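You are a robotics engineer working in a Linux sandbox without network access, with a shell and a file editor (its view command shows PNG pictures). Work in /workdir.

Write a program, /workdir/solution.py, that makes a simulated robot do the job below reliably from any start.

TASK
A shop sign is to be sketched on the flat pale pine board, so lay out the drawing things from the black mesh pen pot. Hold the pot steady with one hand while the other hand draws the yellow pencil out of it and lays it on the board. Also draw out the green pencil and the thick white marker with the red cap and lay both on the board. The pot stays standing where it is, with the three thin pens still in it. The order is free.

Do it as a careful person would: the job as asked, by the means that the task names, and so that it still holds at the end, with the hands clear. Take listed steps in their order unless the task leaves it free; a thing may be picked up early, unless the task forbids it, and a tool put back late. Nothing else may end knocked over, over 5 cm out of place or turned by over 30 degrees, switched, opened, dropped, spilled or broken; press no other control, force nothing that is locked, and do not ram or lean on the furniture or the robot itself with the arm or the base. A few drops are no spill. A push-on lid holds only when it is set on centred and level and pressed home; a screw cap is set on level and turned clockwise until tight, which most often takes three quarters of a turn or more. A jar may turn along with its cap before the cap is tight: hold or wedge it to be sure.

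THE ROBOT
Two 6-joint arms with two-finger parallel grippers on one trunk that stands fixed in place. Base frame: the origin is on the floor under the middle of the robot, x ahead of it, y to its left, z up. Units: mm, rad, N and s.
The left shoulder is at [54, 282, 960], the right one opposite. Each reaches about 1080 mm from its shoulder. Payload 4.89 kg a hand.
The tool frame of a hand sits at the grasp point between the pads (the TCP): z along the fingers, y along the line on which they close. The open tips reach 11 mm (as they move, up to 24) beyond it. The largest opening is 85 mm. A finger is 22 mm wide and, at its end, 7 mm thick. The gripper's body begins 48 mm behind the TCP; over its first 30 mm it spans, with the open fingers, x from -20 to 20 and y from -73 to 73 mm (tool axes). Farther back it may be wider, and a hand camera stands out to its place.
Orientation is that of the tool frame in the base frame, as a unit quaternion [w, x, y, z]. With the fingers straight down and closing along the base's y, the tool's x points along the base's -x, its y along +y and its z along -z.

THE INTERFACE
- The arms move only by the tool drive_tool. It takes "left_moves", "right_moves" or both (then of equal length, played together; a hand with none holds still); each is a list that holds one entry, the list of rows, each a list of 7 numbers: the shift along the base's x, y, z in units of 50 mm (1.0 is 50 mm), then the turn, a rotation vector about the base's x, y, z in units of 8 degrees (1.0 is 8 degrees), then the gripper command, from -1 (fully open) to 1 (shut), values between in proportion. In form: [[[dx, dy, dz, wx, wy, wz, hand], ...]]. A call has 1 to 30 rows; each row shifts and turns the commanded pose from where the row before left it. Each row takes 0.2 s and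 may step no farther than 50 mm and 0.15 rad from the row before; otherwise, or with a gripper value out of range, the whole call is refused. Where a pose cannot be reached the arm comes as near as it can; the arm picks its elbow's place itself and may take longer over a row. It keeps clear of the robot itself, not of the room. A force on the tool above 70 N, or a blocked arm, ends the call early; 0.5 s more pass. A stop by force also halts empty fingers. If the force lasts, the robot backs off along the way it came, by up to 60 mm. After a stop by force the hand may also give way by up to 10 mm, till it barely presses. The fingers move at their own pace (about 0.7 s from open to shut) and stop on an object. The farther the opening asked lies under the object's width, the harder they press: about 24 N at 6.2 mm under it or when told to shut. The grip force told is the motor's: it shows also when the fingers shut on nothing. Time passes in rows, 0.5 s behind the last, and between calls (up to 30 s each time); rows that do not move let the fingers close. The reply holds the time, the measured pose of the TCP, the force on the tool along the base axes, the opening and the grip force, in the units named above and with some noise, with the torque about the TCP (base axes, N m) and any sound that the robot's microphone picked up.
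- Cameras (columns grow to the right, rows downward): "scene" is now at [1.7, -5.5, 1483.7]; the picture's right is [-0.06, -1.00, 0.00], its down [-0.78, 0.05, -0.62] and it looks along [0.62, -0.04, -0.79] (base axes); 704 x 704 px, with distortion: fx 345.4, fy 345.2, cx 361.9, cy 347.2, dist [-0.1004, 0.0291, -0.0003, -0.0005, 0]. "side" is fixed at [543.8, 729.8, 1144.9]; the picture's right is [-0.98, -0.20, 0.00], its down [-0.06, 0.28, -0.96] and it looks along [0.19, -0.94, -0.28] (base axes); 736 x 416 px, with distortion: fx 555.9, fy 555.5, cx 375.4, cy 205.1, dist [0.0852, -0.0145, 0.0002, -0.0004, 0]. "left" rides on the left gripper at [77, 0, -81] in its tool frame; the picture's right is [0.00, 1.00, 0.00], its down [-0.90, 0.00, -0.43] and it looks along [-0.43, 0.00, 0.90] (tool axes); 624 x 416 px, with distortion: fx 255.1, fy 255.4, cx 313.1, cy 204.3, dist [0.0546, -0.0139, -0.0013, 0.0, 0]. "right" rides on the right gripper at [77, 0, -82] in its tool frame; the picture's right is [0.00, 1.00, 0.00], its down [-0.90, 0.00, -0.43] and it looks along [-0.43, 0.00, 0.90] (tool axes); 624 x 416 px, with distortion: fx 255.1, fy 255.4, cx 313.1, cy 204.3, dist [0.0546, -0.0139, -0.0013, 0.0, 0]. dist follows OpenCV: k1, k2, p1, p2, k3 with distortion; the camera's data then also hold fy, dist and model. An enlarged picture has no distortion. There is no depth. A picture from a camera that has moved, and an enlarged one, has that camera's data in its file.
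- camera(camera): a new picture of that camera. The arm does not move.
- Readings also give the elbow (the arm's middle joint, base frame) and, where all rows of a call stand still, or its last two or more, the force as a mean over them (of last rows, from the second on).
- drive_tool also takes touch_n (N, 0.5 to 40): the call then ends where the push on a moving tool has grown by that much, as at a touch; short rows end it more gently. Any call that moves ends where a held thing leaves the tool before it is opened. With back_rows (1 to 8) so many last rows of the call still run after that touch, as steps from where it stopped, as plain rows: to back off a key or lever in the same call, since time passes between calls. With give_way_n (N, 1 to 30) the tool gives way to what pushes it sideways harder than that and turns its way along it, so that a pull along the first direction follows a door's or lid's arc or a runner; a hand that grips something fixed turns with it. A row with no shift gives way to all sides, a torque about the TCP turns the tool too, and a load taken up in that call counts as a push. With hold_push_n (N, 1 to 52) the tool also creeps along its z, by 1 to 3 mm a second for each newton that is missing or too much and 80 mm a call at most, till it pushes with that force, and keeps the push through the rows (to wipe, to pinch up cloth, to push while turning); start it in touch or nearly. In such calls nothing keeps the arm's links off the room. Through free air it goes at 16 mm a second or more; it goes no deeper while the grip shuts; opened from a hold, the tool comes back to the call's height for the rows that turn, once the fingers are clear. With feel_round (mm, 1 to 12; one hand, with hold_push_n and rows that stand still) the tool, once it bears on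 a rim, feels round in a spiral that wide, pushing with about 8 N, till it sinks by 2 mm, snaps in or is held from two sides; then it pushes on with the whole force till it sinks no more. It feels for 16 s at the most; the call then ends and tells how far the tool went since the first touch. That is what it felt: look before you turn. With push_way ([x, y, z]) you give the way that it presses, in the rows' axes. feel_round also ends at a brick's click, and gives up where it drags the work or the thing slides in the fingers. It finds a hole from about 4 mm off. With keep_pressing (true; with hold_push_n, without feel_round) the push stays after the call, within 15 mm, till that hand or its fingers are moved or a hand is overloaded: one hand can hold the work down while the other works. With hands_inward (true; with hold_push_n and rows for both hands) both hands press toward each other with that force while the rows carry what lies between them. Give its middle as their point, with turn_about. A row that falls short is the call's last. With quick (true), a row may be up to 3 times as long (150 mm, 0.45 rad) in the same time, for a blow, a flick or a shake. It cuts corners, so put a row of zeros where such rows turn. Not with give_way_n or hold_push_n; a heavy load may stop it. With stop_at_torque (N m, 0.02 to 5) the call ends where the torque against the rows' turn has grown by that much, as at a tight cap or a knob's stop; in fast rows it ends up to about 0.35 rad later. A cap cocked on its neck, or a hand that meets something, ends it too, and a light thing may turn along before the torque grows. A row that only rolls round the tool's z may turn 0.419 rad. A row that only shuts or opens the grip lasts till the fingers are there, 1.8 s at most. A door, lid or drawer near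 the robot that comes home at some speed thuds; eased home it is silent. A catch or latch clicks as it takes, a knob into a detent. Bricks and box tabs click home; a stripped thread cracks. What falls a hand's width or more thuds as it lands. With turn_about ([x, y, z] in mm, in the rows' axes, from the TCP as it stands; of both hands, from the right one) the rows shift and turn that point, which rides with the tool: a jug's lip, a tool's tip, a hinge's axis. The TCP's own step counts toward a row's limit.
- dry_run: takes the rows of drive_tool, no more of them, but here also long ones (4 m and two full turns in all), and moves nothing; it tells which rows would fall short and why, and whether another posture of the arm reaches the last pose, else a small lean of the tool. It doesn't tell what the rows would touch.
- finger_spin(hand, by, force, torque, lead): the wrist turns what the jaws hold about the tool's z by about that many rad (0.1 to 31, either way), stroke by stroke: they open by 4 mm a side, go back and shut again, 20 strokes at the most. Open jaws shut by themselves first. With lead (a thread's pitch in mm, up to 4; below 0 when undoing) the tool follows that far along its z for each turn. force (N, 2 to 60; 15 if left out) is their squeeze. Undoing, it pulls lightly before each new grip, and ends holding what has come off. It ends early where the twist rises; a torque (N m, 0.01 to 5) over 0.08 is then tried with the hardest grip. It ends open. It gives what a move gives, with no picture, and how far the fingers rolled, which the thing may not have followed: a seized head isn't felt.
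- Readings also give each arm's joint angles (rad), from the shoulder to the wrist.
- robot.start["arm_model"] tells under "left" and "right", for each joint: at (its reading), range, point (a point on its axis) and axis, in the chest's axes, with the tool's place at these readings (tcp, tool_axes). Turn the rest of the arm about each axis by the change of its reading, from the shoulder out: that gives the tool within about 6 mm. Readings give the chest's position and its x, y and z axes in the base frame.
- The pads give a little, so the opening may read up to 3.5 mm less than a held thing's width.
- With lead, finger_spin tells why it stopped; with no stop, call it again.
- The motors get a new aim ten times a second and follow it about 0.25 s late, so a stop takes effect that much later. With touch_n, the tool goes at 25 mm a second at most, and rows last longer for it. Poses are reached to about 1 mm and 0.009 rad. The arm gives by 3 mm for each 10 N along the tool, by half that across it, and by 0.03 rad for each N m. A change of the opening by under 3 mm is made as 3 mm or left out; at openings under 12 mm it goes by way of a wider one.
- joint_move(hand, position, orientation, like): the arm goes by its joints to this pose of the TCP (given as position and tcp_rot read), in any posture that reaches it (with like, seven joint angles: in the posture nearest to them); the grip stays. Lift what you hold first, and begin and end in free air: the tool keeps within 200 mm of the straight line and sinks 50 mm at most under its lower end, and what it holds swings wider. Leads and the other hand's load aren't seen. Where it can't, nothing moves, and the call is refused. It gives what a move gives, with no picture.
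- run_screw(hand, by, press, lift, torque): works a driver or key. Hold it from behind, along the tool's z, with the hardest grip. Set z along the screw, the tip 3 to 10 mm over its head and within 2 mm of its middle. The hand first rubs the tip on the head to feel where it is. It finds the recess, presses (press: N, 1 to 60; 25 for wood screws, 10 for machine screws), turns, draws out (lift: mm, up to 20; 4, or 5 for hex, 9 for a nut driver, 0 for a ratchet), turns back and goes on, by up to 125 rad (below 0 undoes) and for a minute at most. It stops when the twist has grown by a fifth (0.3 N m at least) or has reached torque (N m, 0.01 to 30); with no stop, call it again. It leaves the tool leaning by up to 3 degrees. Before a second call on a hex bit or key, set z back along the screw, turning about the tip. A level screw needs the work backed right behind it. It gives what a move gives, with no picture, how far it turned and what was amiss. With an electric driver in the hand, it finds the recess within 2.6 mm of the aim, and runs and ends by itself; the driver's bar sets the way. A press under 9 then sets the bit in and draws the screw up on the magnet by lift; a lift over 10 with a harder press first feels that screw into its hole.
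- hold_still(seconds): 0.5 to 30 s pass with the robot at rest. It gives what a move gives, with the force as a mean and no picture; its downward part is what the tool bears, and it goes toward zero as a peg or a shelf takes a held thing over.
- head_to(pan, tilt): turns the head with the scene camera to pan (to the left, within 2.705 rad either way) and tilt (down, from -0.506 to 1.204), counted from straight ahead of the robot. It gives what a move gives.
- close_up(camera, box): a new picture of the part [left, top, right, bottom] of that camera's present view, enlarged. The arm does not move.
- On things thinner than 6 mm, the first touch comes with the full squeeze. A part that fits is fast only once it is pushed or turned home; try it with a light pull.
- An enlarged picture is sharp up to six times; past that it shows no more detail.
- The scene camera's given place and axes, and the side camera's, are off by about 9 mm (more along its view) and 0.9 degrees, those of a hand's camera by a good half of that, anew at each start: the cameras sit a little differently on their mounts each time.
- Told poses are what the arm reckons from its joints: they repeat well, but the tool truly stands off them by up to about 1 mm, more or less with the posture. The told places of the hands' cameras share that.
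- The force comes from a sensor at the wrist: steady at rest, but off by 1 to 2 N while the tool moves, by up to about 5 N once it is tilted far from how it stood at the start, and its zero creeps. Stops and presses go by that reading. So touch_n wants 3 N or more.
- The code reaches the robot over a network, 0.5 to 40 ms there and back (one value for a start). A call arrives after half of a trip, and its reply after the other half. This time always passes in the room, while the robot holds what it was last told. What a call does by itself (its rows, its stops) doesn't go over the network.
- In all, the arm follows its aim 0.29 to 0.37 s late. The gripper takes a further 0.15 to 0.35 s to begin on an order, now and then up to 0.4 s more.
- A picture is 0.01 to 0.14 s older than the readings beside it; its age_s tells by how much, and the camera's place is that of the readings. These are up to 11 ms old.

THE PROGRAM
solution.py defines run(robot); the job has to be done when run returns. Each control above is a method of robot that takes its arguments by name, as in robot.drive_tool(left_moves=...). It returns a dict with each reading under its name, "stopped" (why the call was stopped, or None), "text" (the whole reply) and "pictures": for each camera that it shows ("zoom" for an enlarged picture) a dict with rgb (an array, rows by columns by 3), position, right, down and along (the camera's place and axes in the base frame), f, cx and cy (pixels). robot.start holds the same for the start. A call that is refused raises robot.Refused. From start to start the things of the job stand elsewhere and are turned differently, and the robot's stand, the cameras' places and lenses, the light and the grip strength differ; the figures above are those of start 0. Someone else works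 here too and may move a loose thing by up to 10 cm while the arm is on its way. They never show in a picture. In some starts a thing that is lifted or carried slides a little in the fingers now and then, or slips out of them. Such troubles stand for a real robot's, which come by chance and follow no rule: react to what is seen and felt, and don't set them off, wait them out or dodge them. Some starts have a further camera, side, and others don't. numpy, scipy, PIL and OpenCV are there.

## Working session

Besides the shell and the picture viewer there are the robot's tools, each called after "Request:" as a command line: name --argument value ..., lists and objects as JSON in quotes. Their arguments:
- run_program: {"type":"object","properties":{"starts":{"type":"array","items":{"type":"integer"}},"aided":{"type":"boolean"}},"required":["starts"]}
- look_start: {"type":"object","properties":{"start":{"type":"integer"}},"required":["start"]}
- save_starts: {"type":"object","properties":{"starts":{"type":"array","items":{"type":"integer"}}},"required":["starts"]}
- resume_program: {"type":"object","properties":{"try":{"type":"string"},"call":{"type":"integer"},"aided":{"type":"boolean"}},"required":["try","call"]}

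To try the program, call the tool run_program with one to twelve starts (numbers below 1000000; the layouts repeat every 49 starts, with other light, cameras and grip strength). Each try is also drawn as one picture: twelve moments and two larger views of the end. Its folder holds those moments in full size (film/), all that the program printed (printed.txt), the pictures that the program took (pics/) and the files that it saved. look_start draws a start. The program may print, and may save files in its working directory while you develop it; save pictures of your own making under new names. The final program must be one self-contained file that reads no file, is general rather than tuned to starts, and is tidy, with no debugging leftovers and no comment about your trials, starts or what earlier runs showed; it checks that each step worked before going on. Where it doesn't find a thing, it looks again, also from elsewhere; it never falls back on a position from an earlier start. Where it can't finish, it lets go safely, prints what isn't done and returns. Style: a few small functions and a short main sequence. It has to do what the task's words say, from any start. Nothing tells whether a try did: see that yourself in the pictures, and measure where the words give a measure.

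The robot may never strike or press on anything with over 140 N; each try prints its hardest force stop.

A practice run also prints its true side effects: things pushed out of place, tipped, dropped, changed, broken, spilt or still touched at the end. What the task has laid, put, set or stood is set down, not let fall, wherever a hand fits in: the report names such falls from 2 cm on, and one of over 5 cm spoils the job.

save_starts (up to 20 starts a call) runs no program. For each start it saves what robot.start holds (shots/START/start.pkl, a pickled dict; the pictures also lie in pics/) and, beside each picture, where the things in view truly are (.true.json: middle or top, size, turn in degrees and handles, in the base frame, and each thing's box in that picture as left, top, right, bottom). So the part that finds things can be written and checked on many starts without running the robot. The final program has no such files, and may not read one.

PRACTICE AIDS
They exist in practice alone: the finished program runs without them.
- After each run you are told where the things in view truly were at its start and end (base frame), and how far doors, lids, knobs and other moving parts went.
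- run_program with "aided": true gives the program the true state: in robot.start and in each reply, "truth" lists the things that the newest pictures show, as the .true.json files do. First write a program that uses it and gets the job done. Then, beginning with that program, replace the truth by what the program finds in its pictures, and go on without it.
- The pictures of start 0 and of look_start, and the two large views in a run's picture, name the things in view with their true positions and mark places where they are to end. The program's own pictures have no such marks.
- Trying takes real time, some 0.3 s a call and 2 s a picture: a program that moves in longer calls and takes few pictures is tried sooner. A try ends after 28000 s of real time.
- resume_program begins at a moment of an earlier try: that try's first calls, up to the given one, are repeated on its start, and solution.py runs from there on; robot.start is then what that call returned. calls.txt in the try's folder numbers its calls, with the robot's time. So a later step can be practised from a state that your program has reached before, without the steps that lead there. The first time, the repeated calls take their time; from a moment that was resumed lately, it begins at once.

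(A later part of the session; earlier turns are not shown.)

View /workdir/pics/all3086.png

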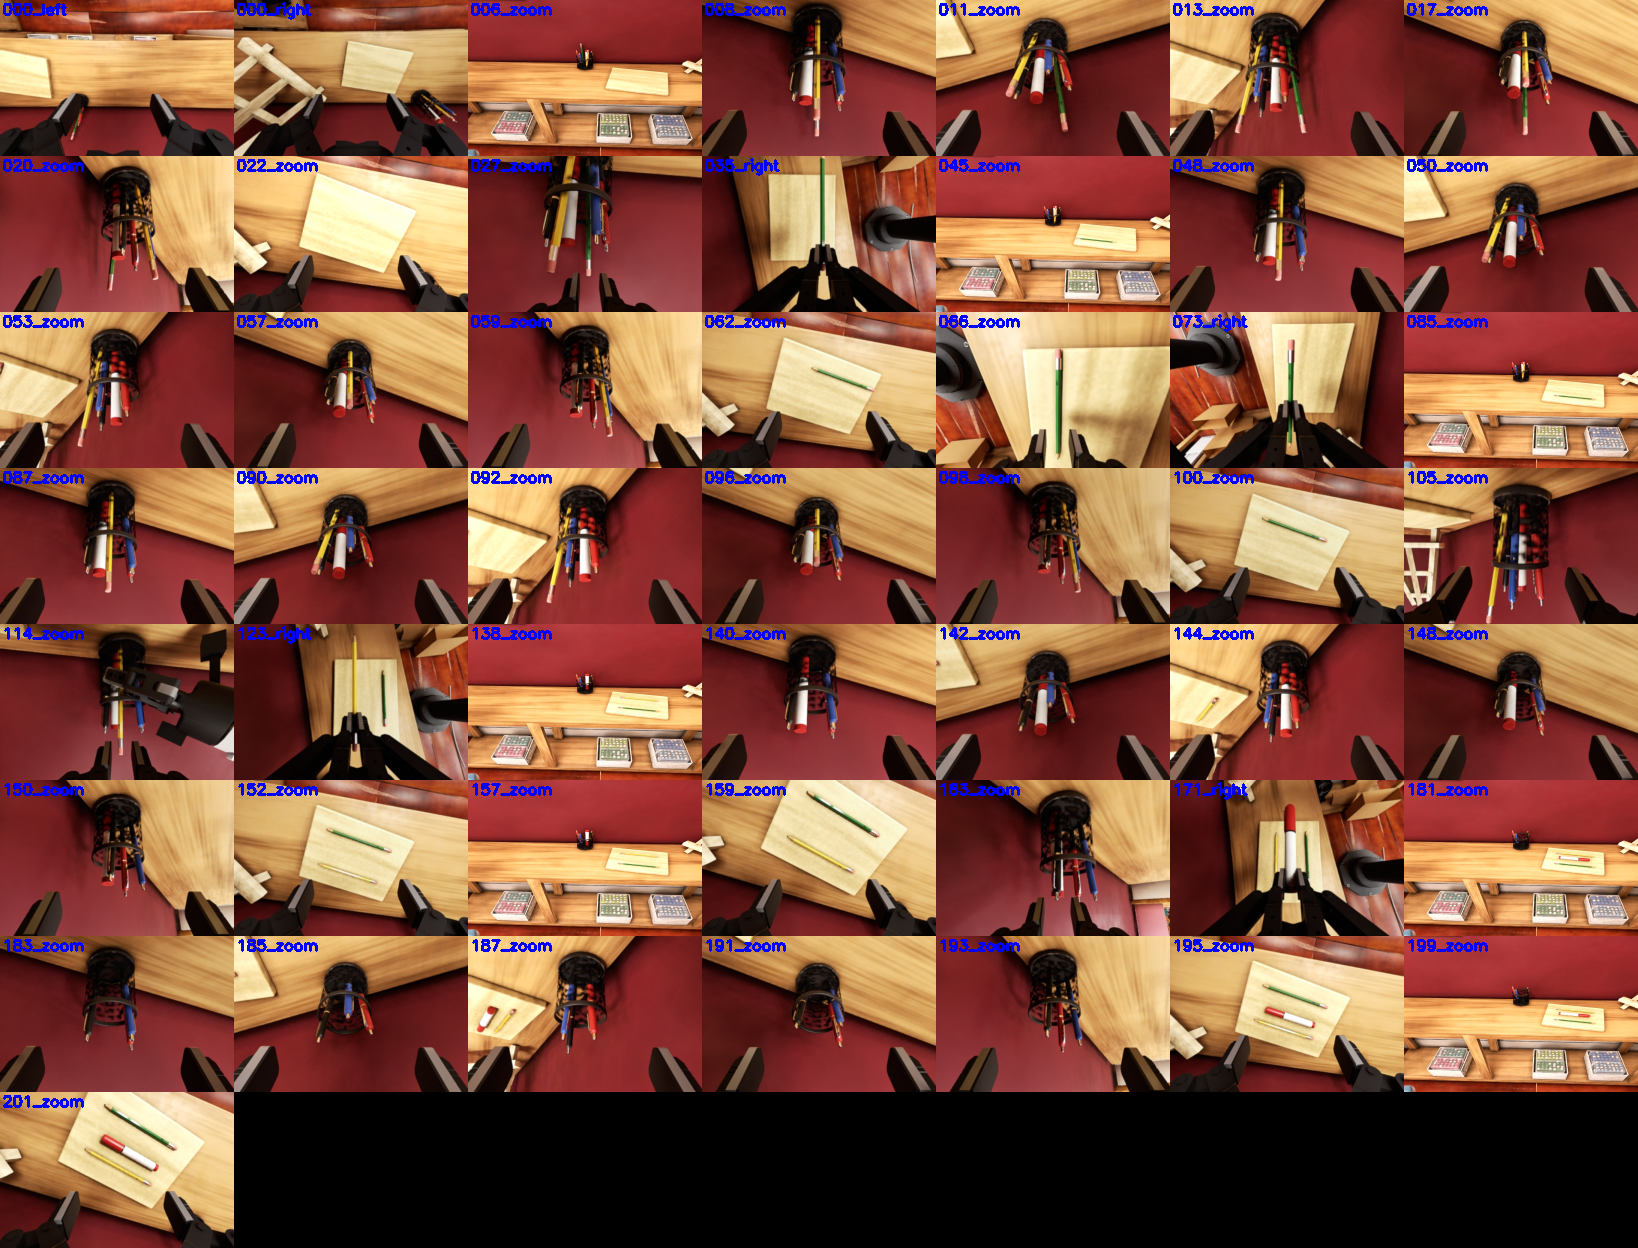

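View /workdir/pics/all3087.png

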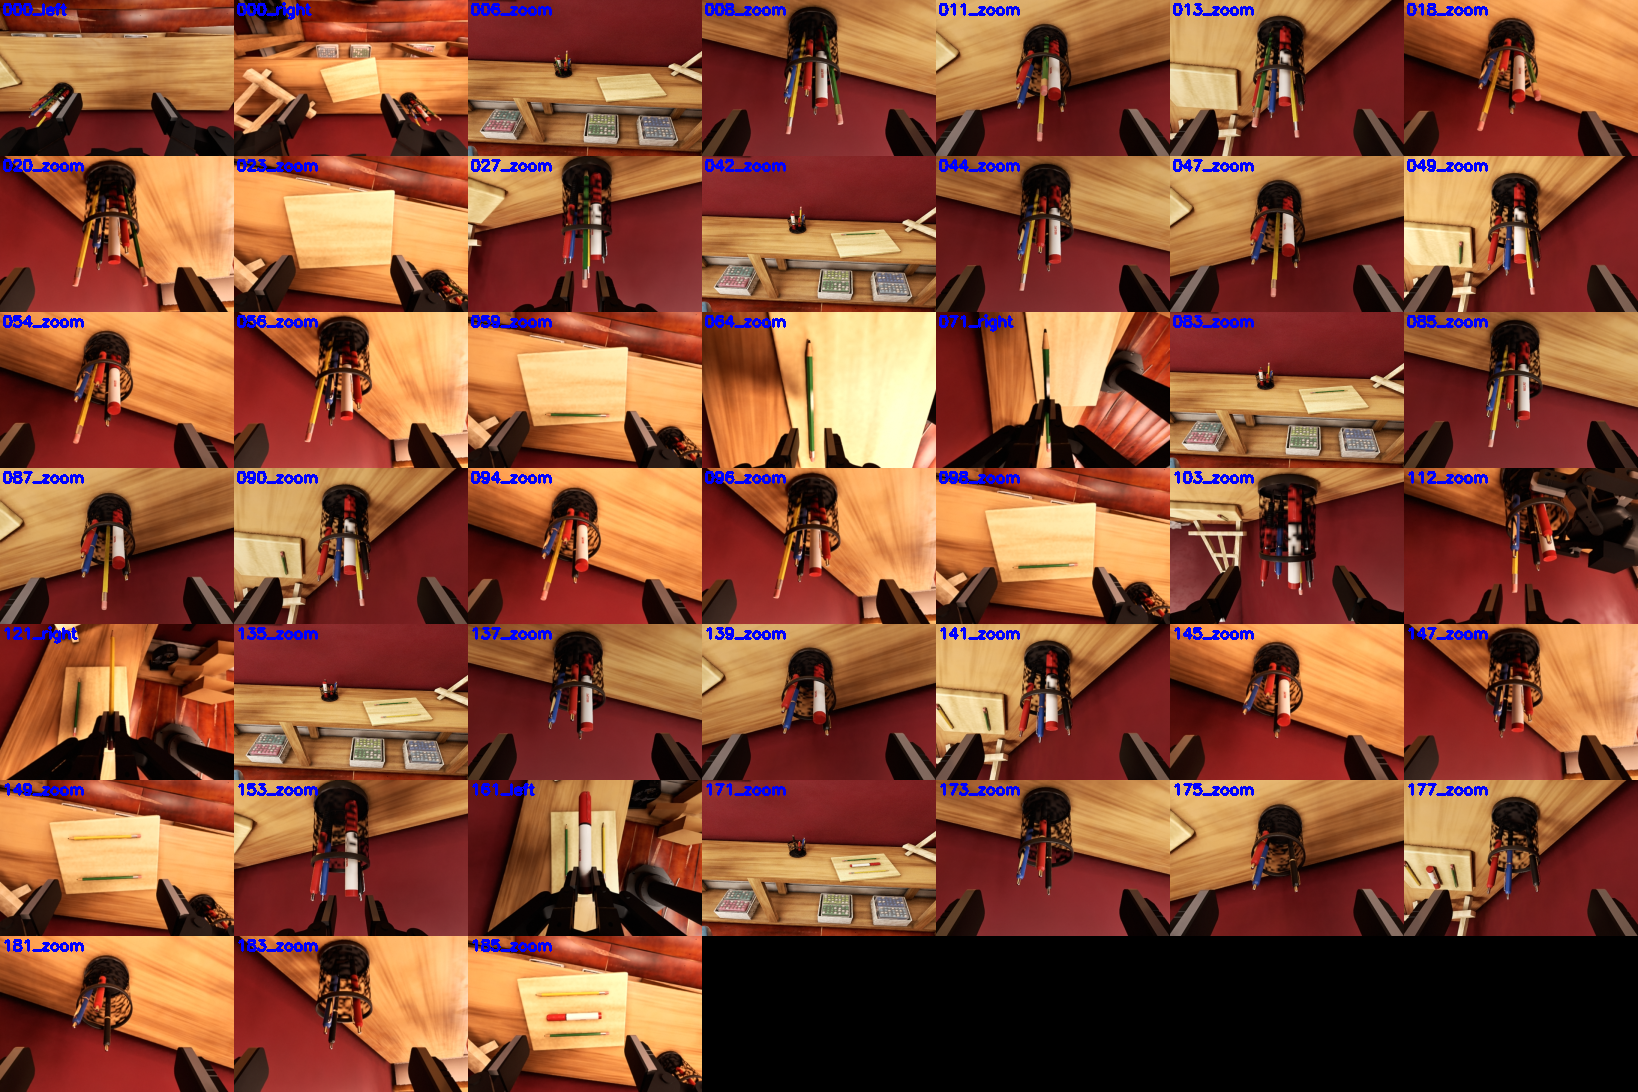

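View /workdir/pics/all3075.png

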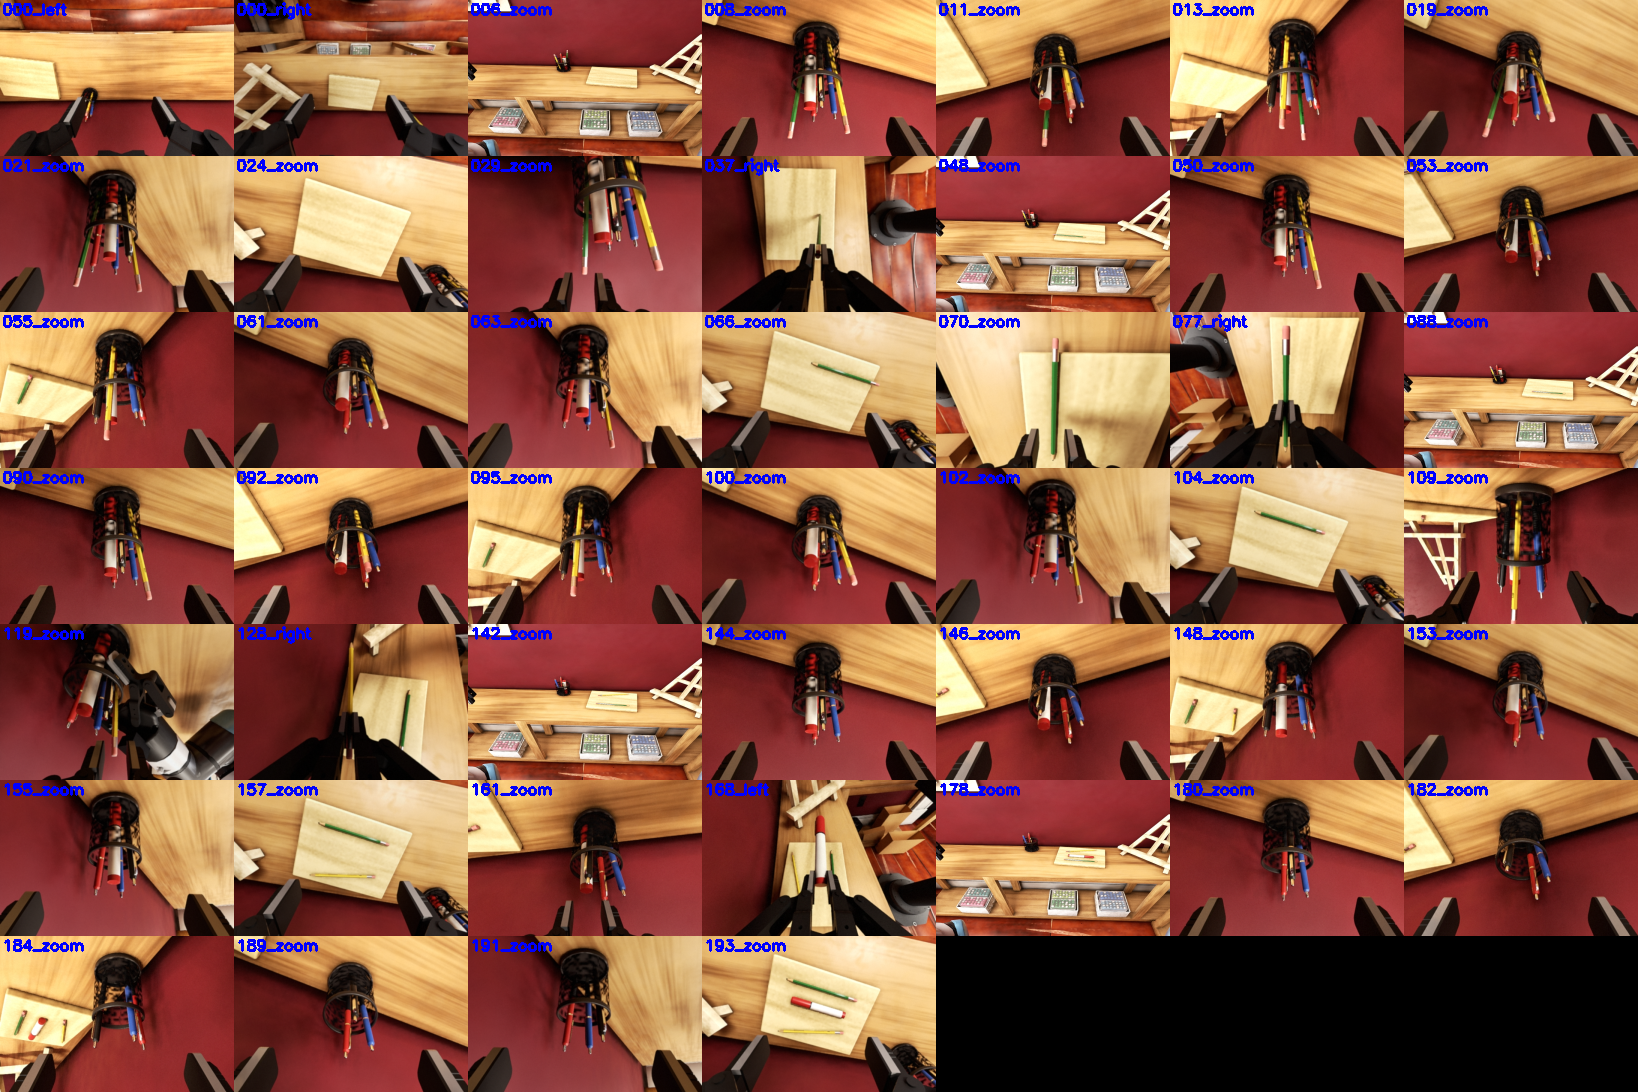

